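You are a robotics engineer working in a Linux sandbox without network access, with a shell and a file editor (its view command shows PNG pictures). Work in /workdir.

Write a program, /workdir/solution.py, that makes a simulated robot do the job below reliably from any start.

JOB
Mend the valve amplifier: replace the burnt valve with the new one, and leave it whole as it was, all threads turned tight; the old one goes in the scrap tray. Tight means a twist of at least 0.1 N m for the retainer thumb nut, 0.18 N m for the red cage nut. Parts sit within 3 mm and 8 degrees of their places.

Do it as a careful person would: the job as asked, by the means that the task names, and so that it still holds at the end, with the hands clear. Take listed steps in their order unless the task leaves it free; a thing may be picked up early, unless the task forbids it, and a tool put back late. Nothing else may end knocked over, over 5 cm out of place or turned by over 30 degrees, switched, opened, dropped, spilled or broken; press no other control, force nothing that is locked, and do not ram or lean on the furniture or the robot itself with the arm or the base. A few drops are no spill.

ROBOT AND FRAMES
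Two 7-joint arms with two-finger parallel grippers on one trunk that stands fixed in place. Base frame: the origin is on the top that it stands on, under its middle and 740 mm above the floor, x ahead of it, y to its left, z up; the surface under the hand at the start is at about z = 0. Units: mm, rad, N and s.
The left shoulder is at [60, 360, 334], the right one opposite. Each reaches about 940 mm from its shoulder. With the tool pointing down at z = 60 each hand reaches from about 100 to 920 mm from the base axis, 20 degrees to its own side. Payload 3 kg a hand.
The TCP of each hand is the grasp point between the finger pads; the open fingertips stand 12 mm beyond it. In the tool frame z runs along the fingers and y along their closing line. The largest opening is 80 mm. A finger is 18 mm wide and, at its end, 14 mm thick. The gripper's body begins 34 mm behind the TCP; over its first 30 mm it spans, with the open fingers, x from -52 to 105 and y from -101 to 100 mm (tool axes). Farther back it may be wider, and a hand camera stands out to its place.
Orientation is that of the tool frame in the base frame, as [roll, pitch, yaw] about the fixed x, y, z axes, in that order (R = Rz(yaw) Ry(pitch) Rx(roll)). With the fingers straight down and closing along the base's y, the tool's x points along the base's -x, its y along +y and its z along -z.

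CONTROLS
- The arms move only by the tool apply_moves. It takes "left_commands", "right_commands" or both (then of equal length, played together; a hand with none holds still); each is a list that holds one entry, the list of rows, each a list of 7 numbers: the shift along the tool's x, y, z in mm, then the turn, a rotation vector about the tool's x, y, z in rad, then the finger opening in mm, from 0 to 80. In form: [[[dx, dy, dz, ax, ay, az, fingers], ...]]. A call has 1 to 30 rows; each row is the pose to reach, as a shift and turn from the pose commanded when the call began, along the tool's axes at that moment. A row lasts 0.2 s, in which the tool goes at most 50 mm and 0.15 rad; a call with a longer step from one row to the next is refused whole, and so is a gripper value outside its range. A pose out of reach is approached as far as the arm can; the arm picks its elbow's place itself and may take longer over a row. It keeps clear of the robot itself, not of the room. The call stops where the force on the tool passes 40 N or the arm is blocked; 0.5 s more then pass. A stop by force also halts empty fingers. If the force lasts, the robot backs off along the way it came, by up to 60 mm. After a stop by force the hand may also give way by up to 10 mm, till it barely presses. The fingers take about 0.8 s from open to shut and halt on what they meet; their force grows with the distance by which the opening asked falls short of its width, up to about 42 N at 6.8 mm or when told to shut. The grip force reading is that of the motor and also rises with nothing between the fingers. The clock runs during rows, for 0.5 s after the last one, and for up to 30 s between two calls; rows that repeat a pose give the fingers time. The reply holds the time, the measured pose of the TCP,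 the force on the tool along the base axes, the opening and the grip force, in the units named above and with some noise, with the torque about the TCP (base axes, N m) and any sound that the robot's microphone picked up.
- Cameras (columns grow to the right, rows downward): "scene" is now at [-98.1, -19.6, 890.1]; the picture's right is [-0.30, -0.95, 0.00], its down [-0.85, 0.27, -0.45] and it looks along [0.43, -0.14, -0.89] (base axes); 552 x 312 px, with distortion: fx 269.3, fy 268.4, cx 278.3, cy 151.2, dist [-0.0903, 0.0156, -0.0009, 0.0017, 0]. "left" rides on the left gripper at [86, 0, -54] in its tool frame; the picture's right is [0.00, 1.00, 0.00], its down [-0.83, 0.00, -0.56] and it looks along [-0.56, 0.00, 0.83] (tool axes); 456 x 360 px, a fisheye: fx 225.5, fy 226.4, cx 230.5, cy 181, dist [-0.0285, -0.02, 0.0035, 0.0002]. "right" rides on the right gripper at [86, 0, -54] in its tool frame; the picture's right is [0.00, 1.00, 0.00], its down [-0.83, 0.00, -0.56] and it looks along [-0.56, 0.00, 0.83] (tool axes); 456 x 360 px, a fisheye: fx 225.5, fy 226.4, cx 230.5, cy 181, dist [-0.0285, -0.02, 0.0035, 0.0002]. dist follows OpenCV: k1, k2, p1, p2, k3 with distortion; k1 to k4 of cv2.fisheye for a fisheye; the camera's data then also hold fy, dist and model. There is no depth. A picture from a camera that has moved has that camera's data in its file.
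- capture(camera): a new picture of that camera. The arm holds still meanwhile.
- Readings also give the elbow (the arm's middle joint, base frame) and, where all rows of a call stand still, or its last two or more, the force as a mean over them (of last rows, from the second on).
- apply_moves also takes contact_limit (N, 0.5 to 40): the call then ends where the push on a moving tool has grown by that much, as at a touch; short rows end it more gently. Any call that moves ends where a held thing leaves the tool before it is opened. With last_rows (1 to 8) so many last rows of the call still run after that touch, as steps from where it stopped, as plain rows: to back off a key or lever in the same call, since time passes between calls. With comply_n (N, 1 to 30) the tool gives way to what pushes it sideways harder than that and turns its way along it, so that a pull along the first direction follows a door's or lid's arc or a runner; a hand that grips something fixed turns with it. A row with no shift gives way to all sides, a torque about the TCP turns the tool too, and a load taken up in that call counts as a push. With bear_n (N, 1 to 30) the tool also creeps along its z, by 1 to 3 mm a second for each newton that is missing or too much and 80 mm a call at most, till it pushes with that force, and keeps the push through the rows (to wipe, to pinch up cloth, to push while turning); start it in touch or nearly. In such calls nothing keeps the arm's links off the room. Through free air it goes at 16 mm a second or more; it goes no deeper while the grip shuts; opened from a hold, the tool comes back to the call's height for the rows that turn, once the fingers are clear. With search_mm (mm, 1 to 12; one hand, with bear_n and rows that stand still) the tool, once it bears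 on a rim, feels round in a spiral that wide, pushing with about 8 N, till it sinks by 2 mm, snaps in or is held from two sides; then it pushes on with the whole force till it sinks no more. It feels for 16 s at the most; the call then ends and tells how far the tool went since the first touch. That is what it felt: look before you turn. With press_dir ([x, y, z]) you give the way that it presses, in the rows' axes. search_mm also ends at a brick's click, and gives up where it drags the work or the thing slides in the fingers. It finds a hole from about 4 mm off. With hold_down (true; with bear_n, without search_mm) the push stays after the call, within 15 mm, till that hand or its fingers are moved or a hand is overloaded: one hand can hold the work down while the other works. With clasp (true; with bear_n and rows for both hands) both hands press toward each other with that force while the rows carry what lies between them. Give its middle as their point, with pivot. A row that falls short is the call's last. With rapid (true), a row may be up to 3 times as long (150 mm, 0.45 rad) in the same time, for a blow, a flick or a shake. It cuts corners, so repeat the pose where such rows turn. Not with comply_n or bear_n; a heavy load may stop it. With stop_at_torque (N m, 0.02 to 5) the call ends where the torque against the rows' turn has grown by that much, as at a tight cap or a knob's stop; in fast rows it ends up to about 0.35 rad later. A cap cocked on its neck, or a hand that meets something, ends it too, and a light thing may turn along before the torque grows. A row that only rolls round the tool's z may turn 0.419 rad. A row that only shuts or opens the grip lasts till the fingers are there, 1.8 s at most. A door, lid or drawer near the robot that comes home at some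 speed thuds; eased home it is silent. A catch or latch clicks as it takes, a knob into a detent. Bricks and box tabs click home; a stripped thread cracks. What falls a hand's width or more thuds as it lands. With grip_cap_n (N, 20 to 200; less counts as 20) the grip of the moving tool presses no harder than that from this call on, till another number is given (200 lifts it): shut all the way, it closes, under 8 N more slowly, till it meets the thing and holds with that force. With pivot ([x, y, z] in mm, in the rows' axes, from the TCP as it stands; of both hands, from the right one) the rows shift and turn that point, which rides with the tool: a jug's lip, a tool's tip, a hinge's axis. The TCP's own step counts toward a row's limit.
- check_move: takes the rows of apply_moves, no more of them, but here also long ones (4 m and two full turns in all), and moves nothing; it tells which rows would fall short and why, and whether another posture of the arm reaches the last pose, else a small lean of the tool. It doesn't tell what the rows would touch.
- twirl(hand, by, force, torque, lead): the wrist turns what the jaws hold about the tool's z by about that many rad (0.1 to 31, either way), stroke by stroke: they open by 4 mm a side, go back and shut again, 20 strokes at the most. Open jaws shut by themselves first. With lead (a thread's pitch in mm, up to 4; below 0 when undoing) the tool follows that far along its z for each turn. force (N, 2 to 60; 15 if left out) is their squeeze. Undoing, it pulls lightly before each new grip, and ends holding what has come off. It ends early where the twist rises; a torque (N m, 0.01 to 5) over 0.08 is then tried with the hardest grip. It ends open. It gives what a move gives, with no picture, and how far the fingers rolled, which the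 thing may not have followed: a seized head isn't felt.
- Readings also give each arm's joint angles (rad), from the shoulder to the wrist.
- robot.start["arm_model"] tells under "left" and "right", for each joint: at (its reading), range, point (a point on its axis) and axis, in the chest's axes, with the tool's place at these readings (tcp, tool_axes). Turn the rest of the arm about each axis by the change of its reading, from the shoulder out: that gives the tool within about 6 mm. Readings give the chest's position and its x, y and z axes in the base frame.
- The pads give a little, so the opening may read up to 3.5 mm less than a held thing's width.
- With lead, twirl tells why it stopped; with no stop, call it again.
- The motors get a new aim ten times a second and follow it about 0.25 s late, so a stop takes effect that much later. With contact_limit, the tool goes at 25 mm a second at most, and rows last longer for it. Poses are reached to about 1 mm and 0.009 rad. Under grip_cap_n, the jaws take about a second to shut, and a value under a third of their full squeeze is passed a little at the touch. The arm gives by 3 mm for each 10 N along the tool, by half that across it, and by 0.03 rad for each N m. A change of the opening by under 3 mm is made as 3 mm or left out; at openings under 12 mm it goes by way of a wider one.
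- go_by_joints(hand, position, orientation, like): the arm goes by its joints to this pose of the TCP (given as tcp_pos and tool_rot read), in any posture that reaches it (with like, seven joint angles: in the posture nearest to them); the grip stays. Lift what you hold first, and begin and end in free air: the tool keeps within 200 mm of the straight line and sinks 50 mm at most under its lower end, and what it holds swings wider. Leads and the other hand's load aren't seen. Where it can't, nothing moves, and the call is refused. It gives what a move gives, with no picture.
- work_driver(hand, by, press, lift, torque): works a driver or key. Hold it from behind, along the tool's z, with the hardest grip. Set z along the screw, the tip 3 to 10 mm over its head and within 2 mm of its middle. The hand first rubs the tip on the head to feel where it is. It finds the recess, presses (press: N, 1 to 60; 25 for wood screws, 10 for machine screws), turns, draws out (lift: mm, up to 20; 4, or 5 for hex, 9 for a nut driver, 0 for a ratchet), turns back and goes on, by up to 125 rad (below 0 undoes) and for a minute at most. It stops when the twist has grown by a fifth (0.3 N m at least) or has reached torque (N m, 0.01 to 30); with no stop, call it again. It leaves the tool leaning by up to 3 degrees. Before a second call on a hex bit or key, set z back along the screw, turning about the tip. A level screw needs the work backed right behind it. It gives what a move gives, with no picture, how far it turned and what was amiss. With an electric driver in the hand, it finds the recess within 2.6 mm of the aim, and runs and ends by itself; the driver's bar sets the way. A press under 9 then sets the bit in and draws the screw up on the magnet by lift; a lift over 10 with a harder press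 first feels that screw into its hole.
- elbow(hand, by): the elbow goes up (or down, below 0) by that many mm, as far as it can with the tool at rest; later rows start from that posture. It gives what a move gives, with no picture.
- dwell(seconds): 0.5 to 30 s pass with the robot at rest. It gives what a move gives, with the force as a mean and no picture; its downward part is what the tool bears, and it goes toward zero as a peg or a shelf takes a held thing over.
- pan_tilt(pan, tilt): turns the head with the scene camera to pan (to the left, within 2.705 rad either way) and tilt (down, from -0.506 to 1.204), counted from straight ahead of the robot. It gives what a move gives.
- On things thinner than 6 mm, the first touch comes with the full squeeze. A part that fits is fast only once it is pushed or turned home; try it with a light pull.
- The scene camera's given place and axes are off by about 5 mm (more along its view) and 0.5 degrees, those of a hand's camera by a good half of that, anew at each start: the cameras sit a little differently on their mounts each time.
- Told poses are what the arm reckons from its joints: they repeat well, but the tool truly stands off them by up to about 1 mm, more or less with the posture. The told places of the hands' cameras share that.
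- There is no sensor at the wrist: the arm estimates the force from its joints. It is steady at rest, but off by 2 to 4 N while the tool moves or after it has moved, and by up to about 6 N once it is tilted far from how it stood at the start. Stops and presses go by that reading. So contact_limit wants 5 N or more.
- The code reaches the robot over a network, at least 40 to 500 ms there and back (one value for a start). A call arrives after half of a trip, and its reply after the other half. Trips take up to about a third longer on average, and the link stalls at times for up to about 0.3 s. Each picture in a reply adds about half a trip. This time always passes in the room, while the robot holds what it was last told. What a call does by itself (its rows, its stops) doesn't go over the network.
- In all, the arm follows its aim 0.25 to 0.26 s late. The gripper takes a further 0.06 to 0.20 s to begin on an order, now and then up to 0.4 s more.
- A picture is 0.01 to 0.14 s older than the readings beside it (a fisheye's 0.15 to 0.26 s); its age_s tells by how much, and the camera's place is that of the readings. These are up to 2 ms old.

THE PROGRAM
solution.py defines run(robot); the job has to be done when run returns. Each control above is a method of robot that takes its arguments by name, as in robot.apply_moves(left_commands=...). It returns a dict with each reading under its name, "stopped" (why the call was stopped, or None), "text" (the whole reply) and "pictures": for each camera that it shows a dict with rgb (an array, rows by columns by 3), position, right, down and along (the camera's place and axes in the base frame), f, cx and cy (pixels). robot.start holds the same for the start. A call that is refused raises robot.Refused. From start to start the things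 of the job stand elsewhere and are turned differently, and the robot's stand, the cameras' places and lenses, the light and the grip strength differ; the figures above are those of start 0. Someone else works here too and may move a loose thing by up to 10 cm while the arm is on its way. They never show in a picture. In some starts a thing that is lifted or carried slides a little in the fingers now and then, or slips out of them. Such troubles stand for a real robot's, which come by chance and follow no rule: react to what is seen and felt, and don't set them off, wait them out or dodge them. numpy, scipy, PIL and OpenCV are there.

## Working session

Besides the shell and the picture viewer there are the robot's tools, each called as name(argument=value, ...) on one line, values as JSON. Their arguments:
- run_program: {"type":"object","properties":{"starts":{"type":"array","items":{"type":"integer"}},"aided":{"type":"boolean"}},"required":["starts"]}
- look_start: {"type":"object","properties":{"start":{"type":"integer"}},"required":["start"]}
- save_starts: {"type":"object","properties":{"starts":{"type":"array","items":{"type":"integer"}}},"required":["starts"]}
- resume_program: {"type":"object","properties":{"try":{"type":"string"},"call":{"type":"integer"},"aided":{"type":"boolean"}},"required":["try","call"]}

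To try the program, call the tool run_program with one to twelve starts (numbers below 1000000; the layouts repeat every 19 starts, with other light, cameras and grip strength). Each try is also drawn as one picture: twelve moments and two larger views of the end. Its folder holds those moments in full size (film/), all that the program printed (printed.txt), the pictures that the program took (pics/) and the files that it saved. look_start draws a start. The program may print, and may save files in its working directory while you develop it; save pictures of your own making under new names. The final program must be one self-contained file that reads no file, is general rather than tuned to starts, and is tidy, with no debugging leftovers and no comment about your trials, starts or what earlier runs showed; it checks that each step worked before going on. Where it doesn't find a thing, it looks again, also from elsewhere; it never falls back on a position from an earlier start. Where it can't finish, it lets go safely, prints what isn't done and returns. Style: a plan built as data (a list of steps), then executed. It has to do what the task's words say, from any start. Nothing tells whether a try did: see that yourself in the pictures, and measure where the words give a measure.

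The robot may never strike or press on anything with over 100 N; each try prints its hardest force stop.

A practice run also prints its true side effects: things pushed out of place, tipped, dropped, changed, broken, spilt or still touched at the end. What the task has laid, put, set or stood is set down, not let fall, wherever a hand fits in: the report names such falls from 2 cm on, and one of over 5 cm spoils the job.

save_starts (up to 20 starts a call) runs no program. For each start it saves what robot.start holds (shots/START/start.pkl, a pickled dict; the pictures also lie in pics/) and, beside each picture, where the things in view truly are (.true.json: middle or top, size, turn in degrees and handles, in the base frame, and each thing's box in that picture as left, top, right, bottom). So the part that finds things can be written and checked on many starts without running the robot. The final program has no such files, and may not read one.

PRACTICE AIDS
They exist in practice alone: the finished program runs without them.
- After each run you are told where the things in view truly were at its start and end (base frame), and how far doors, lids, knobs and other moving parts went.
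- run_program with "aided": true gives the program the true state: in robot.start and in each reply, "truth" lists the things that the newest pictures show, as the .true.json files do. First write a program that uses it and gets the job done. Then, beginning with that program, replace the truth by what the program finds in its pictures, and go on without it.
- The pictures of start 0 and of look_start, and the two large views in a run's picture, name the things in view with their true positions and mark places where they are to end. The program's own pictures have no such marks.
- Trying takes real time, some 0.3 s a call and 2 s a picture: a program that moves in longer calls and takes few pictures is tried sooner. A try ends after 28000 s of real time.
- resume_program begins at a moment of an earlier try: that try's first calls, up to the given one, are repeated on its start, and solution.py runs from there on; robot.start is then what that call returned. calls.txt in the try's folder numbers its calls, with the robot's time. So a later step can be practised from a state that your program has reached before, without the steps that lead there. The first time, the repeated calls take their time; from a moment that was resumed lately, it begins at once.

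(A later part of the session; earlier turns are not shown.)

```bash
cd /workdir; cat src/f_job.py
```

```text
# ---------------------------------------------------------------- the work

class Job(Bench):
    """The steps. Each one can be begun again after a mishap, from the state that things are then in."""

    SOCKET_YAW = rad(-52)           # the hand's yaw at the socket, between the studs and clear of the post
    MEETING = vec(450, 0, 400)      # the tips of a valve's pins while it changes hands
    UPRIGHT = np.array([UP, (-1, 0, 0), (0, -1, 0)]).T
    HOLDER_AXES = np.array([-UP, (-1, 0, 0), (0, 1, 0)]).T
    HOLDER_JOINTS = [0.63, -0.26, -0.14, 2.61, 1.92, 1.2, -2.43]
    GIVER_JOINTS = {1: [0.24, -0.44, -0.05, 2.7, 1.68, 1.4, 0.86], -1: [0.31, -0.44, -0.12, 2.7, 1.67, 1.38, -2.28]}
    ABOVE_MEETING = (MEETING + vec(0, 150, 130), pointing_down(math.pi), [0.5, -0.3, 0, 2.0, 0, 1.45, -2.6])

    # ---- taking and setting down

    def close_on(self, thing, position, width, squeeze=HARDEST, slack=2.5, deeper=0.0):
        """From a pose just short of a thing, go in carefully and grip it.
        The hand may end short of the place by the slack, and goes deeper down if the ground allows."""
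        hand = self.left
        hand.settle(hand.aim, hand.aim_axes)
        if hand.feel(position, step=3.5) and np.linalg.norm(hand.pos - position) > 2.5:
            hand.go(position, step=2.5, contact_limit=6)
            if np.linalg.norm(hand.pos - position) > slack:
                raise Trouble(f"the fingers meet something on their way to the {thing.name}")
        if deeper and hand.feel(position - UP * deeper, limit=6):
            hand.go(hand.pos + UP * 1.5)
        if not hand.grip(width, squeeze):
            raise Trouble(f"the {thing.name} is not between the fingers")

    def lift(self, thing, height):
        self.load = thing
        self.left.go(self.left.aim + UP * height, step=5)

    def release(self, gap, retreat):
        self.left.resync()
        self.left.fingers(gap)
        self.load = None
        self.left.back_off(retreat, step=12)

    def reach_test(self, frame, stretch=0.0):
        """A test whether the wrist and the arm allow a grip. It asks the robot once for grips that are alike."""
        known = {}

        def test(grip):
            position, axes = grip.pose(*frame)
            kind = grip.side, grip.pitch, grip.lean, grip.spin, grip.width
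            if kind not in known:
                known[kind] = (self.left.can_turn_to(swing_and_yaw(axes)[1], position, stretch)
                               and all(self.way_to(position - back * axes[:, 2], axes) for back in (0, 36)))
            return known[kind]

        return test

    def approach(self, frame, grip):
        """Go to the pose just short of a grip. Returns the grip's place."""
        position, axes = grip.pose(*frame)
        self.left.opening = grip.gap
        self.move(position - (36 - grip.short) * axes[:, 2], axes)
        return position

    def handiest_yaw(self, part):
        """The first of the hand's yaws that leaves it room at a standing part, if any does."""
        (top, yaw), obstacles = part.lying, self.obstacles(but=part)
        position = top - UP * part.top
        room = {way: min(10, clearance(position, pointing_down(way), part.gap, obstacles))
                for way in part.hand_yaws(yaw)
                if self.left.can_turn_to(way, top) and self.roomy(position, pointing_down(way))}
        return max(room, key=room.get) if max(room.values(), default=0) > 3 else None

    def parking_poses(self, part, height, tilt, lie):
        """Poses just over free places of the table at which the open hand has room. If it is known in which aspect
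        the part will lie, and at which yaw from the hand's, first come those that leave room for the next grip."""
        obstacles, spots = self.obstacles(but=part), self.free_spots(part.parking, part.size, part)

        def suits(position, axes):
            return (self.left.can_turn_to(swing_and_yaw(axes)[1], position) and self.left.tilts_easily(position, axes)
                    and self.roomy(position, axes))

        def way_on(spot, yaw, least):
            frame = level(spot, lie[0].middle), lying_axes(yaw + lie[1])
            grips = [grip for grip in onward_grips(part, lie[0]) if suits(*replace(grip, short=36).pose(*frame))]
            return any(suits(*grip.pose(*frame)) for grip in fitting(grips, frame, 0, obstacles, least))

        for (least, onward), (spot, yaw) in itertools.product(((12, lie), (4, lie), (4, None)), spots):
            pose = level(spot, height), pointing_down(yaw, tilt)
            if suits(*pose) and clearance(*pose, part.gap, obstacles) > least:
                if not onward or way_on(spot, yaw, least):
                    yield pose[0] + UP * 25, pose[1]

    def park(self, part, tilt=0.0, lie=None):
        """Set the part in the hand down on the table. If it hangs on end, the hand stays higher."""
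        hand, leeway = self.left, 8 if part.astray else 0
        body = hand_points(part.gap)
        lowest = 1.3 + max(TIP, -(body[body[:, 2] < 0] @ pointing_down(0, tilt)[2]).min())
        height = max(part.standing, lowest)
        for _ in range(3):
            if not self.move_to_first(self.parking_poses(part, height, tilt, lie)):
                break
            spot = level(hand.aim, max(lowest, height - 1.5 - leeway))
            hand.feel(spot)
            if hand.pos[2] < height + 12:
                part.lying = level(spot, part.height), hand.yaw
                self.release(part.gap, part.top + 25 + 3 * leeway)
                return
            self.room[apart(self.table.points, spot) < 40] = 0
        raise Trouble(f"there is no free place for the {part.name}")

    def retrieve(self, part):
        """Find a part that has strayed. Unless it sits in its place or stands in the open, set it down anew."""
        seen = self.seek(part, self.round_about(part), self.GROUNDS)
        yaw = part.lying[1]
        if isinstance(part, Cover):
            yaw += wrap(2 * (seen.yaw - yaw)) / 2
            if seen.ground > 2:     # only on the table does its height tell which way up it is
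                seen.aspect = part.aspects[0]
        elif not seen.aspect.rightings and self.upside_down(part, seen.position):
            seen.aspect = replace(seen.aspect, rightings=NUT_RIGHTINGS)
        part.lying = level(seen.position, seen.ground + part.height), yaw
        if not seen.aspect.rightings:
            if apart(seen.position, self.at(0, part.seat)) < 4 and -4 < seen.ground + part.standing - part.seated < 10:
                part.lying, part.astray = None, False
                return
            if seen.ground < 2 and self.handiest_yaw(part) is not None and self.glance_at(part, 8):
                part.astray = False
                return
        self.set_down_anew(part, seen)

    def set_down_anew(self, part, seen):
        """Take a stray part as it lies, tip it toward upright if the hand has room for that, and park it."""
        aspect, obstacles = seen.aspect, self.obstacles(but=part)
        frame = level(seen.position, seen.ground + aspect.middle), lying_axes(seen.yaw)
        grips = (grip for kind in (onward_grips, plain_grips, raking_grips)
                 for grip in fitting(kind(part, aspect), frame, seen.ground, obstacles, 2.5)
                 if self.left.tilts_easily(*grip.pose(*frame)))
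        grip = next(filter(self.reach_test(frame, rad(20)), grips), None)
        if not grip:
            raise Trouble(f"there is no room for the fingers at the {part.name}")
        self.close_on(part, self.approach(frame, grip), grip.width, slack=8, deeper=7 * (seen.ground > 2))
        self.lift(part, 30)
        if grip.tip == math.pi:
            self.turn_over(part)
            return self.park(part)
        turned = math.pi * (grip.side > 0) + grip.spin * (not grip.tip)
        if grip.tip:    # a nut that is upside down first comes to lie on its side
            aspect = part.aspects[0 if aspect.span else 1]
        self.park(part, grip.side * (grip.tip - grip.pitch), (aspect, turned))

    def turn_over(self, cover):
        """The right hand holds a cover by its free end and rolls it over, and the left one takes it anew."""
        position = self.MEETING + vec(0, 47, BASE_GRIP + 6)
        self.move(position, pointing_down(rad(-90)))
        self.bring_right()
        self.hold_with_right(cover.size[1])
        self.left.fingers(cover.gap)
        self.left.back_off(40, step=12)
        self.right.go(self.right.aim, self.HOLDER_AXES @ turn(UP * 3.14))
        self.take_over(position, cover.size[1])
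        self.rest_right()

    def locate(self, part):
        """Make sure where a part that is off the amplifier stands."""
        for _ in range(8):
            if not part.lying:
                return
            if part.astray:
                self.retrieve(part)
                continue
            found = self.glance_at(part, 15)
            part.lying = found[0] if found else part.lying
            if found and self.handiest_yaw(part) is not None:
                return
            part.astray = True
        raise Trouble(f"the {part.name} does not come to stand in the open")

    def take(self, part):
        """Pick a part up from the table, after a last look that it is still there."""
        top = part.lying[0]
        self.left.opening = part.gap
        self.move(top + UP * 20, pointing_down(self.handiest_yaw(part)))
        if not any(apart(seen, top) < 10 for seen, _ in self.sight(part, self.view(), 12, rad(4))):
            raise Trouble(f"the {part.name} is no longer where it stood")
        self.close_on(part, top - UP * part.top, part.size[1])
        self.lift(part, 25)

    def lower_onto(self, goal, axes, press):
        """Lower the load onto a post or into a socket. Returns whether it had to feel for the way."""
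        hand = self.left
        self.move(level(goal, max(goal[2] + 22, self.floor()(goal, axes))), axes)
        hand.settle(level(goal, hand.aim[2]), axes)
        if not hand.feel(goal + UP * 20, step=5):
            hand.settle(goal + UP * 20, axes)
        hand.feel(goal - UP * 1.5)
        if hand.pos[2] < goal[2] + 2.5:
            return False
        hand.play([[0] * 7] * 3, bear_n=press, search_mm=4)
        return True

    def is_down(self, goal):
        """Whether the load has gone into its place. It may have slid down a little in the fingers."""
        felt_it_sink = "sank" in (self.left.reply["stopped"] or "")
        return self.left.pos[2] < goal[2] + (12.5 if felt_it_sink else 10)

    # ---- changing hands

    def bring_right(self):
        self.right.fingers(52)
        self.right.swing_to(self.MEETING + vec(0, -60, BASE_GRIP), self.HOLDER_AXES, self.HOLDER_JOINTS)

    def hold_with_right(self, width):
        self.right.settle(self.MEETING + vec(0, -32, BASE_GRIP), self.HOLDER_AXES)
        self.right.feel(self.MEETING + vec(0, -4, BASE_GRIP), step=4)
        if not self.right.grip(width, 30):
            raise Trouble(f"the right hand misses the {self.load.name}")

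    def take_over(self, position, width):
        """The left hand takes the load from the right one, which then draws back."""
        self.close_on(self.load, position, width)
        self.right.fingers(52)
        self.right.back_off(45, step=15)

    def rest_right(self):
        if self.right.pos[1] > -300:
            self.right.go(level(self.MEETING + vec(0, -130, 0), self.right.aim[2]))
            self.right.swing_to(*self.RIGHT_REST)

    # ---- cage and retainer

    def lift_off(self, name):
        cover = self.parts[name]
        if not cover.lying:
            self.left.opening = cover.gap
            self.move(self.at(0, cover.seat, 195), pointing_down(self.yaw - rad(90)))
            self.close_on(cover, self.at(0, cover.seat, cover.seated), cover.size[1])
            self.lift(cover, 40)
            self.park(cover)
        self.locate(cover)
        if not cover.lying:
            raise Trouble(f"the {name} is back on the amplifier")

    def put_back(self, name):
        cover = self.parts[name]
        self.locate(cover)
        if cover.lying:
            goal, yaw = self.at(0, cover.seat, cover.seated), self.yaw - rad(90)
            self.take(cover)
            self.lower_onto(goal, pointing_down(yaw), 7)
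            if not self.is_down(goal):
                raise Trouble(f"the {name} does not go down into its place")
            cover.lying = goal + UP * cover.top, yaw
            self.release(cover.gap, 50)
            cover.astray = not self.glance_at(cover, 3)
            if cover.astray:
                raise Trouble(f"the {name} is not seen in its place")
            cover.lying = None

    # ---- nuts

    def sweep(self, nut):
        low, high = self.left.yaw_range(self.at(0, nut.seat))
        return (max(low, self.yaw + nut.sweep[0]), min(high, self.yaw + nut.sweep[1])) if nut.sweep else (low, high)

    def grip_on_thread(self, nut, yaw, squeeze):
        top = self.centre_on(nut)
        self.left.opening = nut.gap
        self.move(top + UP * 22, pointing_down(yaw))
        self.close_on(nut, level(top, max(nut.lowest, nut.on_thread)), nut.size[1], squeeze)

    def turn_nut(self, nut, start, end, squeeze):
        hand = self.left
        hand.wind_back(start, nut.gap, max(nut.lowest, nut.on_thread))
        if not hand.grip(nut.size[1], squeeze):
            raise Trouble(f"the {nut.name} is not between the fingers")
        hand.roll_to(end)
        nut.undone += end - start

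    def comes_up(self):
        """Pull lightly on the nut in the fingers. If its thread holds it, ease off again."""
        hand = self.left
        start, goal = hand.aim, hand.pos + UP * 3.5
        hand.go(start + UP * 3.5)
        if hand.pos[2] > goal[2] - 1.3 and not hand.feel(start + UP * 12):
            return True
        hand.go(start)
        return False

    def undo(self, name):
        nut = self.parts[name]
        if not nut.lying:
            low, high = self.sweep(nut)
            self.grip_on_thread(nut, low, HARDEST)
            while not (nut.undone > 4.5 * TURN and self.comes_up()):
                if nut.undone > 10 * TURN:
                    nut.undone = 0.0
                    raise Trouble(f"the {name} does not come off")
                self.turn_nut(nut, low, high, HARDEST)
            nut.undone = min(nut.undone, nut.THREAD)
            self.lift(nut, 10)
            self.park(nut)
        self.locate(nut)
        if not nut.lying:
            raise Trouble(f"the {name} is back on its thread")

    def start_thread(self, nut):
        hand, (_, high) = self.left, self.sweep(nut)
        self.take(nut)
        goal = self.at(0, nut.seat, nut.on_thread)
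        felt_about = self.lower_onto(goal, pointing_down(high), 6)
        taken = hand.pos[2] > goal[2] - 2.5
        if taken and not (felt_about and hand.pos[2] < goal[2] + 2):
            hand.go(hand.pos - UP * 1.5)
            hand.roll_to(high - rad(110))
            taken = not self.comes_up()
            nut.undone -= taken * rad(110)
        if not taken:
            nut.astray = True
            raise Trouble(f"the {nut.name} does not take its thread")
        nut.lying = None
        self.release(nut.gap, 25)

    def tighten(self, nut):
        """Turn a nut on by short strokes till the twist is well over the one asked for.
        If the fingers slip before that, a smaller margin has to do."""
        hand, slips = self.left, 0
        for _ in range(22):
            hand.wind_back(self.yaw - rad(45), nut.gap, max(nut.lowest, nut.on_thread))
            tight, seated = hand.twirl(1.4, nut.tight * (1.4 if slips < 2 else 1.1), nut.pitch)
            nut.undone = max(0, nut.undone - 1.4)
            slips += seated
            if tight:
                return
        raise Trouble(f"the {nut.name} does not come tight")

    def do_up(self, name):
        nut = self.parts[name]
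        self.locate(nut)
        if nut.lying:
            self.start_thread(nut)
        low, high = self.sweep(nut)
        self.grip_on_thread(nut, high, 20)
        while nut.undone > 0.85 * TURN:
            self.turn_nut(nut, high, max(low, high - nut.undone + 0.8 * TURN), 20)
        self.tighten(nut)
        nut.undone = 0.0
        self.left.back_off(30)

    # ---- valves

    def draw_out(self, valve, obstacles):
        """Pinch a hemmed-in valve high up and draw it along the table into the open."""
        hand, (pins, axes) = self.left, valve.frame()
        reached = functools.lru_cache(None)(lambda *shift: self.reach_test((pins + shift, axes)))
        for pinch, shift in drags(valve, obstacles):
            if reached(0, 0, 0)(pinch) and reached(*shift)(pinch):
                break
        else:
            raise Trouble(f"there is no room for the fingers at the {valve.name}")
        position = self.approach(valve.frame(), pinch)
        hand.settle(hand.aim, hand.aim_axes)
        hand.feel(position)
        try:
            hand.fingers(pinch.bite * pinch.width - 3.5, grip_cap_n=20)
        except Trouble:     # the fingers rode up its round sides: they bear on it instead
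            hand.feel(position)
        hand.feel(position + shift + UP, step=4, limit=12)
        valve.lying = valve.lying[0] + level(hand.pos - position, 0), valve.lying[1]
        self.release(pinch.gap, 30)

    def pick_up(self, valve):
        """Take a lying valve by its glass from the side, and change to a grip from its top."""
        for _ in range(4):
            obstacles = self.locate_valve(valve)
            grips = valve_grips(valve, obstacles, (55, 50, 60, 65), (0,), 2.5)
            grip = next(filter(self.reach_test(valve.frame()), grips), None)
            if grip:
                break
            self.draw_out(valve, obstacles)
        else:
            raise Trouble(f"the {valve.name} does not come into the open")
        self.close_on(valve, self.approach(valve.frame(), grip), GLASS, 30)
        self.side_grip = grip
        self.lift(valve, 30)
        self.move(self.MEETING + vec(0, 150, 60), pointing_down(rad(-90)))
        square = SideGrip(grip.along, grip.side, 0, 0, grip.short).pose(self.MEETING + vec(0, 90, 0), self.UPRIGHT)
        self.left.swing_to(*square, self.GIVER_JOINTS[grip.side])
        self.bring_right()
        self.left.settle(*SideGrip(grip.along, grip.side, grip.pitch, 0, grip.short).pose(self.MEETING, self.UPRIGHT))
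        self.hold_with_right(BASE)
        self.left.fingers(44)
        self.side_grip = None
        self.left.back_off(40, step=15)
        self.point_down()
        self.take_from_top(rad(-180))

    def point_down(self):
        """From a level pose at the meeting place, draw the left hand back and turn its fingers down."""
        self.left.go(level(self.MEETING + vec(0, 90, 0), self.left.aim[2]))
        self.left.swing_to(*self.ABOVE_MEETING)

    def take_from_top(self, yaw):
        position = self.MEETING + UP * TOP_GRIP
        self.left.opening = 42
        self.left.travel(position + UP * 34, pointing_down(yaw), position[2] + 50)
        self.take_over(position, GLASS)

    def change_grip(self, mark, wanted):
        """Take the valve anew, so that its mark, counted from the left hand's yaw, comes to the wanted heading."""
        hand, facing = self.left, rad(90)       # away from the right hand
        hand.roll_to(wrap(facing - mark, np.mean(hand.yaw_range(self.MEETING))))
        self.hold_with_right(BASE)
        hand.fingers(42)
        hand.back_off(34, step=12)
        self.take_from_top(facing - wanted)

    def turn_mark(self):
        """Bring the mark into the camera's view, and from there to where it will face the amplifier's front."""
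        hand, in_view = self.left, math.pi
        for _ in range(4):
            mark = find_mark(self.view(), hand.pos - UP * TOP_GRIP)
            mark = in_view + TURN / 3 if mark is None else mark - hand.yaw
            if abs(wrap(mark - in_view)) < rad(56):
                return self.change_grip(mark, math.pi - self.SOCKET_YAW)
            self.change_grip(mark, in_view)
        raise Trouble("the valve's mark is not found")

    def lay_down(self, valve, floor):
        """Lay a valve that is held from its top: slanted far over, pins first."""
        hand, slant, obstacles, poses = self.left, rad(54), self.obstacles(), []
        for yaw in np.radians(np.arange(-30, 121, 10)):
            position = (floor + (TOP_GRIP * math.sin(slant) - 38) * heading(yaw)
                        + (TOP_GRIP * math.cos(slant) + 7) * UP)
            axes = pointing_down(yaw, slant)
            room = (min(30, clearance(position, axes, 44, obstacles[obstacles[:, 2] > 35]))
                    + 3 * min(3, clearance(position, axes, 44, obstacles)))
            poses.append((room - abs(yaw - rad(45)), yaw, position, axes))
        for _, yaw, position, axes in sorted(poses, key=lambda pose: -pose[0]):
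            if self.way_to(position, axes):
                break
        else:
            raise Trouble(f"the arm cannot lay the {valve.name} down")
        self.move(position + UP * 45, axes)
        hand.feel(position - UP * 5, limit=6)
        if hand.pos[2] > position[2] + 14:
            raise Trouble(f"the {valve.name} meets something on its way down")
        valve.lying = level(floor, 15), yaw
        self.release(44, 35)

    def pull_out(self, valve, twist=0.0):
        self.left.opening = 42
        self.move(self.at(0, SOCKET, 175), pointing_down(self.yaw + self.SOCKET_YAW + twist))
        valve.fitted = not valve.lying      # one that fell over the socket is felt for here only once
        self.close_on(valve, self.at(0, SOCKET, SOCKET_GRIP), GLASS)
        valve.fitted = False
        self.lift(valve, 35)

    def plug_in(self, valve, twist=0.0):
        hand, goal = self.left, self.at(0, SOCKET, SOCKET_GRIP)
        for more in (0, rad(9), rad(-9)):
            self.lower_onto(goal + UP * 4, pointing_down(self.yaw + self.SOCKET_YAW + twist + more), 10)
            if self.is_down(goal):
                hand.play([[0] * 7] * 8, bear_n=30)
                if "snap" in hand.reply["text"] or hand.pos[2] < goal[2] + 0.5:
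                    valve.fitted, valve.lying = True, None
                    return self.release(42, 55)
            hand.go(goal + UP * 40, step=8)
        raise Trouble(f"the {valve.name} does not go into the socket")

    def skew_in_socket(self):
        """How far the mark of the valve in the socket is turned from the amplifier's front."""
        for back, swing in ((-5, 0), (-30, 0), (0, -25), (0, 25)):
            if self.move_to_first([(self.at(back, SOCKET, 190), pointing_down(self.yaw + rad(swing)))]):
                mark = find_mark(self.view(), self.at(0, SOCKET, SOCKET_GRIP - TOP_GRIP))
                if mark is not None:
                    return wrap(mark - self.yaw - math.pi)
        raise Trouble("the mark of the valve in the socket is not seen")

    def scrap_burnt_valve(self):
        valve = self.burnt
        if valve.fitted:
            self.pull_out(valve)
        elif apart(valve.lying[0], self.tray) > 35:
            self.pick_up(valve)
            self.rest_right()
        if self.load:
            self.locate_tray()
            self.lay_down(valve, self.tray)
            self.locate_tray()
        self.locate_valve(valve)
        if apart(valve.lying[0], self.tray) > 35:
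            raise Trouble("the burnt valve lies beside the tray")

    def fit_new_valve(self):
        valve = self.new
        if not valve.fitted:
            self.pick_up(valve)
            self.turn_mark()
            self.rest_right()
            self.plug_in(valve)
        for _ in range(3):
            skew = 0.0 if valve.lying else self.skew_in_socket()
            if abs(skew) < rad(5.5) and not valve.lying:
                return
            self.pull_out(valve, skew / 2)
            self.plug_in(valve, -skew / 2)
        raise Trouble("the new valve does not sit straight")

    # ---- mishaps

    def lay_flat(self, hand, valve, grip):
        """Lay a valve that is held from the side back where it lay."""
        position, axes = grip.pose(*valve.frame())
        hand.travel(position + UP * 40, axes, 340)
        hand.feel(position - UP * 2)
        hand.fingers(grip.gap)
        hand.back_off(40)

    def note_fall(self, thing):
        """A thing has left the fingers: it is first looked for right below them."""
        fell = self.left.pos
        if isinstance(thing, Part):
            over_seat = apart(fell, self.at(0, thing.seat)) < 8
            thing.lying = level(fell, thing.seated + thing.top if over_seat else thing.height), self.left.yaw
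            thing.astray = True
        else:
            thing.lying = level(fell, thing.height), self.left.yaw
            thing.fitted = apart(fell, self.at(0, SOCKET)) < 8 and fell[2] < SOCKET_GRIP + 25

    def untwist(self):
        """Raise the left hand and bring its arm back into the plain posture."""
        with contextlib.suppress(OutOfReach):
            self.left.go(level(self.left.aim, self.MEETING[2]))
        self.left.swing_to(*self.ABOVE_MEETING)

    def free_hands(self):
        """Set down what is held, or note where it fell, and draw back."""
        left, right, load = self.left, self.right, self.load
        if load and not (left.carried_width or right.carried_width):
            self.note_fall(load)
        if not left.carried_width:
            left.fingers(min(80, left.read("grip_width") + 12))
            left.back_off(30, step=10)
        if not right.carried_width and right.pos[1] > -300:
            right.fingers(52)
            self.rest_right()
        if left.axes[2, 2] > -0.55 and left.pos[2] > 350:
            self.point_down()
        elif abs(left.read("joint angles")[4]) > 1.4:       # the wrist has turned over
            self.untwist()
        if isinstance(load, Part) and left.carried_width:
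            self.park(load)
        elif left.carried_width and self.side_grip:
            self.lay_flat(left, load, self.side_grip)
        elif left.carried_width and load:
            self.lay_down(load, self.free_spots((150, 470, 0), (85, 32))[0][0])
        elif right.carried_width:
            left.travel(self.MEETING + vec(0, 200, 130), pointing_down(0), self.MEETING[2] + 130)
            right.swing_to(*self.RIGHT_REST)
            if isinstance(load, Valve):
                self.lay_flat(right, load, SideGrip(BASE_GRIP, -1, 0, 0, 4))
            else:
                right.feel(level(right.aim, 20), step=5)
                right.fingers(52)
            right.travel(*self.RIGHT_REST[:2], 400)
        elif left.carried_width:
            self.release(left.read("grip_width") + 12, 30)
        self.load = self.side_grip = None

    def draw_back(self):
        self.left.go(level(self.left.aim, max(self.left.aim[2], 330)))

    def attempt(self, step, *names):
        """Do a step, and after a mishap do it again. Returns whether it was done."""
        for self.mishaps in range(4):
            try:
                if abs(self.left.read("joint angles")[2]) > 1.15:       # the upper arm has turned over
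                    self.untwist()
                step(self, *names)
                return True
            except (Trouble, self.robot.Refused) as mishap:
                print(f"Mishap: {mishap}.")
            for _ in range(2):
                try:
                    self.free_hands()
                    break
                except (Trouble, self.robot.Refused) as mishap:
                    print(f"Mishap while freeing the hands: {mishap}.")
            else:
                break
        return False


PLAN = [
    ("find the amplifier", Job.find_amplifier),
    ("find the scrap tray and room for the parts", Job.look_round),
    ("undo the red cage nut", Job.undo, "red cage nut"),
    ("lift off the cage", Job.lift_off, "cage"),
    ("find the thumb nuts", Job.square_up),
    ("undo the outer thumb nut", Job.undo, "outer thumb nut"),
    ("undo the inner thumb nut", Job.undo, "inner thumb nut"),
    ("lift off the retainer", Job.lift_off, "retainer"),
    ("lay the burnt valve in the scrap tray", Job.scrap_burnt_valve),
    ("plug in the new valve", Job.fit_new_valve),
    ("put the retainer back", Job.put_back, "retainer"),
    ("tighten the outer thumb nut", Job.do_up, "outer thumb nut"),
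    ("tighten the inner thumb nut", Job.do_up, "inner thumb nut"),
    ("find the thumb nuts again", Job.square_up),
    ("put the cage back", Job.put_back, "cage"),
    ("tighten the red cage nut", Job.do_up, "red cage nut"),
    ("take the hands clear", Job.draw_back),
]


def run(robot):
    job = Job(robot)
    for number, (_, step, *names) in enumerate(PLAN):
        if not job.attempt(step, *names):
            job.attempt(Job.draw_back)
            print("Not done: " + "; ".join(title for title, *_ in PLAN[number:-1]) + ".")
            return
    print("The amplifier is mended.")
```

```bash
cd /workdir; cat src/e_bench.py; cat src/c_room.py
```

```text
# ---------------------------------------------------------------- looking and getting about

class Bench:
    """What is known of the bench, and the ways to look at it and to move over it."""

    RIGHT_REST = (vec(300, -600, 400), pointing_down(0), [0.45, -1.2, -0.8, 2.47, -0.74, 1.69, -0.03])
    ELSEWHERE = [vec(0, 0, 0), vec(0, 130, 0), vec(0, -130, 0), vec(-110, 0, 0), vec(110, 0, 0)]
    GROUNDS = np.arange(0, 170, 7.5)        # the heights at which a fallen thing may have come to rest

    def __init__(self, robot):
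        self.robot = robot
        self.left, self.right = Hand(robot, "left"), Hand(robot, "right")
        self.parts = make_parts()
        self.burnt, self.new = Valve("burnt valve", fitted=True), Valve("new valve", fitted=False)
        self.mount = np.zeros(6)
        self.post, self.yaw = None, 0.0
        self.tray, self.tray_rim = None, np.zeros((0, 3))
        self.leaflets = np.zeros((0, 3))
        self.table, self.room = None, None
        self.load = None            # the part or valve that is being carried
        self.side_grip = None       # how the left hand holds a valve, unless from the top
        self.close_views = []
        self.mishaps = 0

    def at(self, back, left, z=0.0):
        return self.post + turn(UP * self.yaw) @ vec(back, left, z)

    def amplifier(self):
        things = self.parts["cage"], self.parts["retainer"], self.burnt, self.new
        body = np.vstack([CHASSIS, *(FITTED[thing.name] for thing in things if thing.fitted)])
        return body @ turn(UP * self.yaw).T + self.post

    def obstacles(self, but=None):
        known = [self.leaflets, self.tray_rim] + ([] if self.post is None else [self.amplifier()])
        return np.vstack(known + [part.body(*part.lying) for part in self.parts.values()
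                                  if part.lying and part is not but])

    def shape(self):
        """The left hand and its load, as points in the tool's axes."""
        if isinstance(self.load, Part):
            load = [self.load.underside]
        elif self.load:
            load = [plate(-60, 60, 0, 0, 45) if self.side_grip else plate(0, 0, 0, 0, TOP_GRIP)]
        else:
            load = []
        return np.vstack([hand_points(self.left.opening), *load])

    def floor(self):
        return functools.partial(Terrain(self.obstacles()).floor, self.shape())

    def roomy(self, position, axes):
        """Whether a pose suits the arm, and keeps the hand off the other arm and out of the room behind the leaflet."""
        points, wrist = position + self.shape() @ axes.T, position - 280 * axes[:, 2]
        return (Hand.FOLDED - 10 < np.linalg.norm(wrist - SHOULDERS["left"]) < 805
                and apart(points[points[:, 2] < 420], SHOULDERS["right"]).min(initial=100) > 50
                and (self.post is None or ((points - self.post) @ heading(self.yaw)).max() < 412))

    def routes(self, position, axes):
        """Ways to a pose over all that is in the way, the best first: round tall things if that stays lower."""
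        floor = self.floor()
        routes = {bow: self.left.route(position, axes, floor, bow) for bow in (0, 0.12, -0.12, 0.24, -0.24)}
        cost = {bow: np.mean([point[2] for point, _ in route]) + 120 * abs(bow) for bow, route in routes.items()}
        return [routes[bow] for bow in sorted(cost, key=cost.get)]

    def way_to(self, position, axes):
        """The best route that the arm can follow, if there is one."""
        routes = self.routes(position, axes)[:3] if self.roomy(position, axes) else []
        return next(filter(self.left.reaches, routes), None)

    def move(self, position, axes):
        routes = self.routes(position, axes)
        self.left.follow(next(filter(self.left.reaches, routes), routes[0]))

    def move_to_first(self, poses):
        """Go to the first of the poses that the arm can get to. Returns it, or None."""
        for pose in itertools.islice(poses, 24):
            route = self.way_to(*pose)
            if route:
                with contextlib.suppress(OutOfReach):
                    self.left.follow(route)
                    return pose
        return None

    def view(self):
        return View(self.left.picture(), self.mount)

    def overlook(self, point, height, yaw=None, slant=0.0):
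        """A view from above a point, or at a slant, the hand turned and raised as the room and its reach ask.
        After each mishap it prefers another side."""
        if yaw is None:
            far = apart(point, SHOULDERS["left"]) > 560
            yaw = self.left.bearing(point) - (rad(170) if far else 0)
        floor, poses = self.floor(), []
        for lift, swing in itertools.product((0, 60, 130, 220), np.roll((0, -45, 45, -90, 90, 180), -self.mishaps)):
            axes = pointing_down(yaw + rad(swing), rad(15) - 0.4 * slant)
            aside = math.tan(slant) * (height + lift - point[2]) * heading(yaw + rad(swing))
            position = level(point - aside, height + lift) - axes @ CAMERA
            if (self.left.can_turn_to(yaw + rad(swing), position) and position[2] > floor(position, axes)
                    and self.roomy(position, axes)):
                poses.append((position, axes))
        self.move_to_first(poses)
        return self.view()

    def search(self, name, around, height, finder):
        """What the finder makes of the first view, from above a place or from beside it, that shows the thing."""
        for offset in self.ELSEWHERE:
            found = finder(self.overlook(around + offset, height), around + offset / 2)
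            if found:
                return found
        raise Trouble(f"the {name} is not found")

    def note_leaflets(self, view, around):
        """Whatever is pale behind the amplifier counts as a tall card that leans back."""
        feet = pale_things(view, around)
        behind = (feet - self.post) @ heading(self.yaw)
        feet = feet[(behind > 148) & (behind < 270)]
        self.leaflets = np.vstack([self.leaflets, columns(feet, 265, 0.33 * heading(self.yaw))])

    def likely_amplifiers(self):
        yield from red_spots(View(self.robot.start["pictures"]["scene"]))
        self.left.travel(vec(330, 560, 420), pointing_down(0), 400)
        for pan in (0.0, 0.5, -0.5):
            self.robot.pan_tilt(pan=pan, tilt=1.05)
            yield from red_spots(View(self.robot.capture(camera="scene")["pictures"]["scene"]))

    def sight_closed_amplifier(self, view, around, reach):
        """The red nut's top and the amplifier's yaw, if the view shows the nut on the cage."""
        nut, cage = self.parts["red cage nut"], self.parts["cage"]
        for top, _ in nut.sightings(view, level(around, nut.seated + nut.top), reach):
            for _, yaw in cage.sightings(view, level(top, cage.seated + cage.top), 6, rad(-90), rad(80)):
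                return top, yaw + rad(90)
        return None

    def find_amplifier(self):
        self.right.travel(*self.RIGHT_REST[:2])
        self.right.swing_to(*self.RIGHT_REST)
        for guess in self.likely_amplifiers():
            first = self.overlook(guess, 410, 0.0)
            found = self.sight_closed_amplifier(first, guess, 60)
            if found:
                break
        else:
            raise Trouble("the amplifier is not found")
        top, self.yaw = found
        self.post = level(top, 0)
        low, high = self.left.yaw_range(top)
        pictures = [first.picture]
        for share, height, overhead in ((0.95, 300, True), (0.75, 215, False), (0.55, 300, True),
                                        (0.35, 400, True), (0.2, 215, False), (0.1, 300, True)):
            axes = pointing_down(low + share * (high - low), rad(15) * overhead)
            if self.move_to_first([(level(top, height) - axes @ CAMERA * overhead, axes)]):
                pictures.append(self.left.picture())
        self.mount, top = calibrate(pictures, self.parts["red cage nut"], top)
        self.post = level(top, 0)
        found = self.sight_closed_amplifier(View(first.picture, self.mount), top, 10)
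        if not found:
            raise Trouble("the cage is not seen well enough")
        self.yaw = found[1]

    def look_round(self):
        """Find the leaflet, the free room on the table and the scrap tray."""
        for side in (self.at(110, -250), self.at(140, 370)):
            view = self.overlook(side, 460)
            self.note_leaflets(view, side)
        self.table, self.room = free_room(view, self.at(150, 460))
        self.tray = self.at(30, 260)
        self.locate_tray()

    def free_spots(self, handy, size, part=None):
        """Free places on the table near a handy one for a thing of that size, with its yaw, the best first.
        A stray part gets a wider choice and more room."""
        others, choices = self.obstacles(but=part), []
        reach, ample, turns = 90, 25, (0, 90, 180)
        if part and part.astray:
            handy, reach, ample, turns = (120, 450, handy[2]), 180, 60, range(0, 360, 30)
        tall, others = others[others[:, 2] > 230], np.unique(np.round(others[:, :2] / 2) * 2, axis=0)
        for turned, *shift in itertools.product(turns, *[range(-reach, reach + 1, reach // 6)] * 2):
            spot, yaw = self.at(*np.add(handy[:2], shift)), self.yaw + handy[2] + rad(turned)
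            spine = spot + np.linspace(-0.5, 0.5, 9)[:, None] * (size[0] - size[1]) * heading(yaw)
            gap = min(self.table.lookup(self.room, spine).min(), off_line(others, spine[0], spine[-1]).min())
            if gap > size[1] / 2 + 8:
                room = min(gap - size[1] / 2, ample) + 2 * apart(tall, spot).min(initial=168)   # for the forearm
                choices.append((room - 0.2 * np.hypot(*shift) - 0.09 * turned, spot, yaw))
        if not choices:
            raise Trouble("there is no free place on the table")
        return [choice[1:] for choice in sorted(choices, key=lambda choice: -choice[0])]

    def locate_tray(self):
        found = find_tray(self.overlook(self.tray, 380), self.tray, 100)
        self.tray, self.tray_rim = found or self.search(
            "scrap tray", self.tray, 500, lambda view, around: find_tray(view, around, 300))

    def centre_on(self, nut):
        """Look at a nut on its thread and set the amplifier's place by it. Returns the nut's top."""
        top = self.at(0, nut.seat, nut.on_thread + nut.top)
        barely_on = nut.undone > 4 * TURN
        for aside, height in zip(self.ELSEWHERE[:3], (140, 200, 200)):
            view = self.overlook(top + aside / 2, top[2] + height, self.yaw - rad(45))
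            for seen, _ in nut.sightings(view, top, 25)[:1]:
                if apart(seen, top) < (5 if barely_on else 25):
                    self.post = self.post + level(seen - top, 0)
                    return seen
        if barely_on:
            nut.lying, nut.astray = (top, self.yaw), True
        raise Trouble(f"the {nut.name} is not seen on its thread")

    def square_up(self):
        """Set the amplifier's place and yaw by the two thumb nuts."""
        outer, inner = self.parts["outer thumb nut"], self.parts["inner thumb nut"]
        middle = self.at(0, SOCKET, outer.seated + outer.top)

        def both(view, around):
            tops = [top for top, _ in outer.sightings(view, around, 110)]
            for pair in itertools.permutations(tops, 2):
                if (abs(apart(*pair) - (inner.seat - outer.seat)) < 3
                        and abs(wrap(angle_of(pair[1] - pair[0]) - rad(90) - self.yaw)) < rad(20)):
                    return [fit_disc(view, top, outer.radius, outer.colour)[0] for top in pair]
            return None

        first, second = self.search("pair of thumb nuts", middle, 315, both)
        self.yaw = angle_of(second - first) - rad(90)
        self.post = level(first + second, 0) / 2 - SOCKET * heading(self.yaw + rad(90))

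    def twins(self, thing):
        """Where the things are that could be taken for this one."""
        if isinstance(thing, Valve):
            return [other.lying[0] for other in (self.burnt, self.new) if other is not thing and other.lying]
        return [other.lying[0] if other.lying else self.at(0, other.seat, other.seated + other.top)
                for other in self.parts.values() if other is not thing and other.size == thing.size]

    def sight(self, part, view, reach, doubt):
        """A standing part's place in a view, near where it was."""
        found = part.sightings(view, part.lying[0], reach, part.lying[1], doubt)
        return [sighting for sighting in found if all(apart(sighting[0], twin) > 10 for twin in self.twins(part))]

    def glance_at(self, part, reach):
        top, yaw = part.lying
        return self.sight(part, self.overlook(top, top[2] + 110 + 0.6 * part.size[0], yaw), reach, rad(8))

    def views_round(self, point, height, base):
        return [self.overlook(point + base * vec(*offset, 0), height) for offset in ((-0.5, 1), (-0.5, -1), (0, 0))]

    def shunned(self, thing, mistaken=()):
        """Points below which a loose thing cannot be."""
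        spread = solid(*[(-0.35 * thing.size[0], 0.35 * thing.size[0])] * 2, 0)
        return np.vstack([self.leaflets, self.amplifier(),
                          *(place + spread + UP * 35 for place in [*self.twins(thing), *mistaken])])

    def examine(self, thing, place, ground):
        """How a loose thing lies, from close above a place and a ground that it is thought to be on."""
        self.close_views = self.views_round(place, ground + thing.height + 115 + thing.size[0], 20 + thing.size[0] / 4)
        grounds = [0] if ground < 9 and apart(place, self.tray) > 70 else ground + np.arange(-8, 9, 2)
        for reach in (40, 4):
            seen = find_loose(thing, self.close_views, place, reach, grounds, self.shunned(thing))
            place = seen.position
        return seen if seen.score > thing.least_score else None

    def upside_down(self, nut, top):
        for side in (0, 90, -90):
            view = self.overlook(top, top[2] + 110, self.left.yaw + rad(side), slant=rad(40))
            for rim, _ in nut.sightings(view, top, 8)[:1]:
                return nut.shows_collar(view, rim)
        return False

    def seek(self, thing, places, grounds):
        """Find a loose thing: where it was last, or else by wide views of the places and close looks at the guesses."""
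        seen = thing.lying and self.examine(thing, thing.lying[0], thing.lying[0][2] - thing.height)
        if seen:
            return seen
        for place in places:
            views, mistaken = self.views_round(place, 300 + thing.size[0], 50), []
            for _ in range(2):
                guess = find_loose(thing, views, place, 160, grounds, self.shunned(thing, mistaken))
                if guess.score < thing.least_score - 0.15:
                    break
                seen = self.examine(thing, guess.position, guess.ground)
                if seen:
                    return seen
                mistaken.append(guess.position)
        raise Trouble(f"the {thing.name} is not found")

    def round_about(self, thing):
        """Places to look for a thing that has strayed."""
        last = thing.lying[0]
        places = [self.at(40, -60), self.at(80, 200), self.at(180, 440), self.at(-110, 0), self.at(20, -230)]
        return [last] + sorted(places, key=lambda place: apart(place, last))

    def locate_valve(self, valve):
        """Find a loose valve. Returns the points of all that stands near it."""
        if valve.lying:
            seen = self.seek(valve, self.round_about(valve), self.GROUNDS)
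        else:
            places = [(20, -170), (-100, -60), (60, -330), (0, 230), (200, 420)]
            seen = self.seek(valve, [self.at(*place) for place in places], [0])
        valve.lying = seen.position, seen.yaw
        return np.vstack([self.obstacles(), wooden_things(self.close_views[-1], seen.position)])


# ---------------------------------------------------------------- room for the hand

def solid(x_range, y_range, top, bottom=2):
    """Points on the sides and the top of a block."""
    xs, ys = (np.linspace(*span, 2 + int((span[1] - span[0]) / 8)) for span in (x_range, y_range))
    points = np.stack(np.meshgrid(xs, ys, np.linspace(bottom, top, 2 + int(top / 12))), -1).reshape(-1, 3)
    return points[np.isin(points[:, 0], x_range) | np.isin(points[:, 1], y_range) | (points[:, 2] == top)]


def columns(points, top, lean=np.zeros(3)):
    """Points on upright or leaning lines that rise from the table at the given places."""
    heights = np.linspace(2, top, 2 + int(top / 15))
    return (points * vec(1, 1, 0) + heights[:, None, None] * (UP + lean)).reshape(-1, 3)


def hand_blocks(opening):
    """The hand in its own axes: x from, x to, |y| from, |y| to, and how far along z each part reaches."""
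    half = opening / 2
    return np.array([(-10.5, 10.5, half, half + 14, TIP), (-10.5, 10.5, half, half + 20, -8),
                     (-12, 12, half, half + 26, -15), (-21, 21, 0, 102, -34), (-52, 0, 0, 22, -38),
                     (72, 115, 0, 16, -45), (0, 72, 0, 16, -58), (-50, 50, 0, 50, -105),
                     (-30, 30, 0, 92, -108), (-70, 70, 0, 70, -200), (-70, 70, 0, 70, -340)])


def plate(x_from, x_to, y_from, y_to, z):
    """Points on a rectangle across the tool's z and on its mirror image."""
    xs, ys = (np.linspace(low, high, 2 + int((high - low) / 30)) for low, high in ((x_from, x_to), (y_from, y_to)))
    return np.array([(x, sign * y, z) for x in xs for y in ys for sign in (1, -1)])


@functools.lru_cache
def hand_points(opening):
    return np.vstack([plate(*block) for block in hand_blocks(opening)])


def clearance(position, axes, opening, obstacles):
    """The least gap between the obstacles' points and the hand on its way in along the fingers."""
    x, y, z = ((obstacles - position) @ axes).T
    y, blocks = np.abs(y), hand_blocks(opening)[:, :, None]
    gaps = np.stack([np.maximum(blocks[:, 0] - x, x - blocks[:, 1]),
                     np.maximum(blocks[:, 2] - y, y - blocks[:, 3]), z - blocks[:, 4]])
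    return np.linalg.norm(np.maximum(gaps, 0), axis=0).min(initial=50.0)


class Terrain:
    """The heights of what stands on the table, on a grid of centimetres and widened by three of them."""

    def __init__(self, points):
        heights = np.full((240, 240), 30, np.float32)
        np.maximum.at(heights, self.cells(points), points[:, 2])
        self.heights = cv2.dilate(heights, disc(3))

    @staticmethod
    def cells(points):
        return tuple(np.clip(np.round(points[:, :2] / 10).astype(int) + 120, 0, 239).T)

    def floor(self, shape, position, axes):
        """The least height of the TCP at which a shape that rides with the tool passes well above it all."""
        offsets = shape @ axes.T
        return (self.heights[self.cells(position + offsets)] - offsets[:, 2]).max() + 18
```

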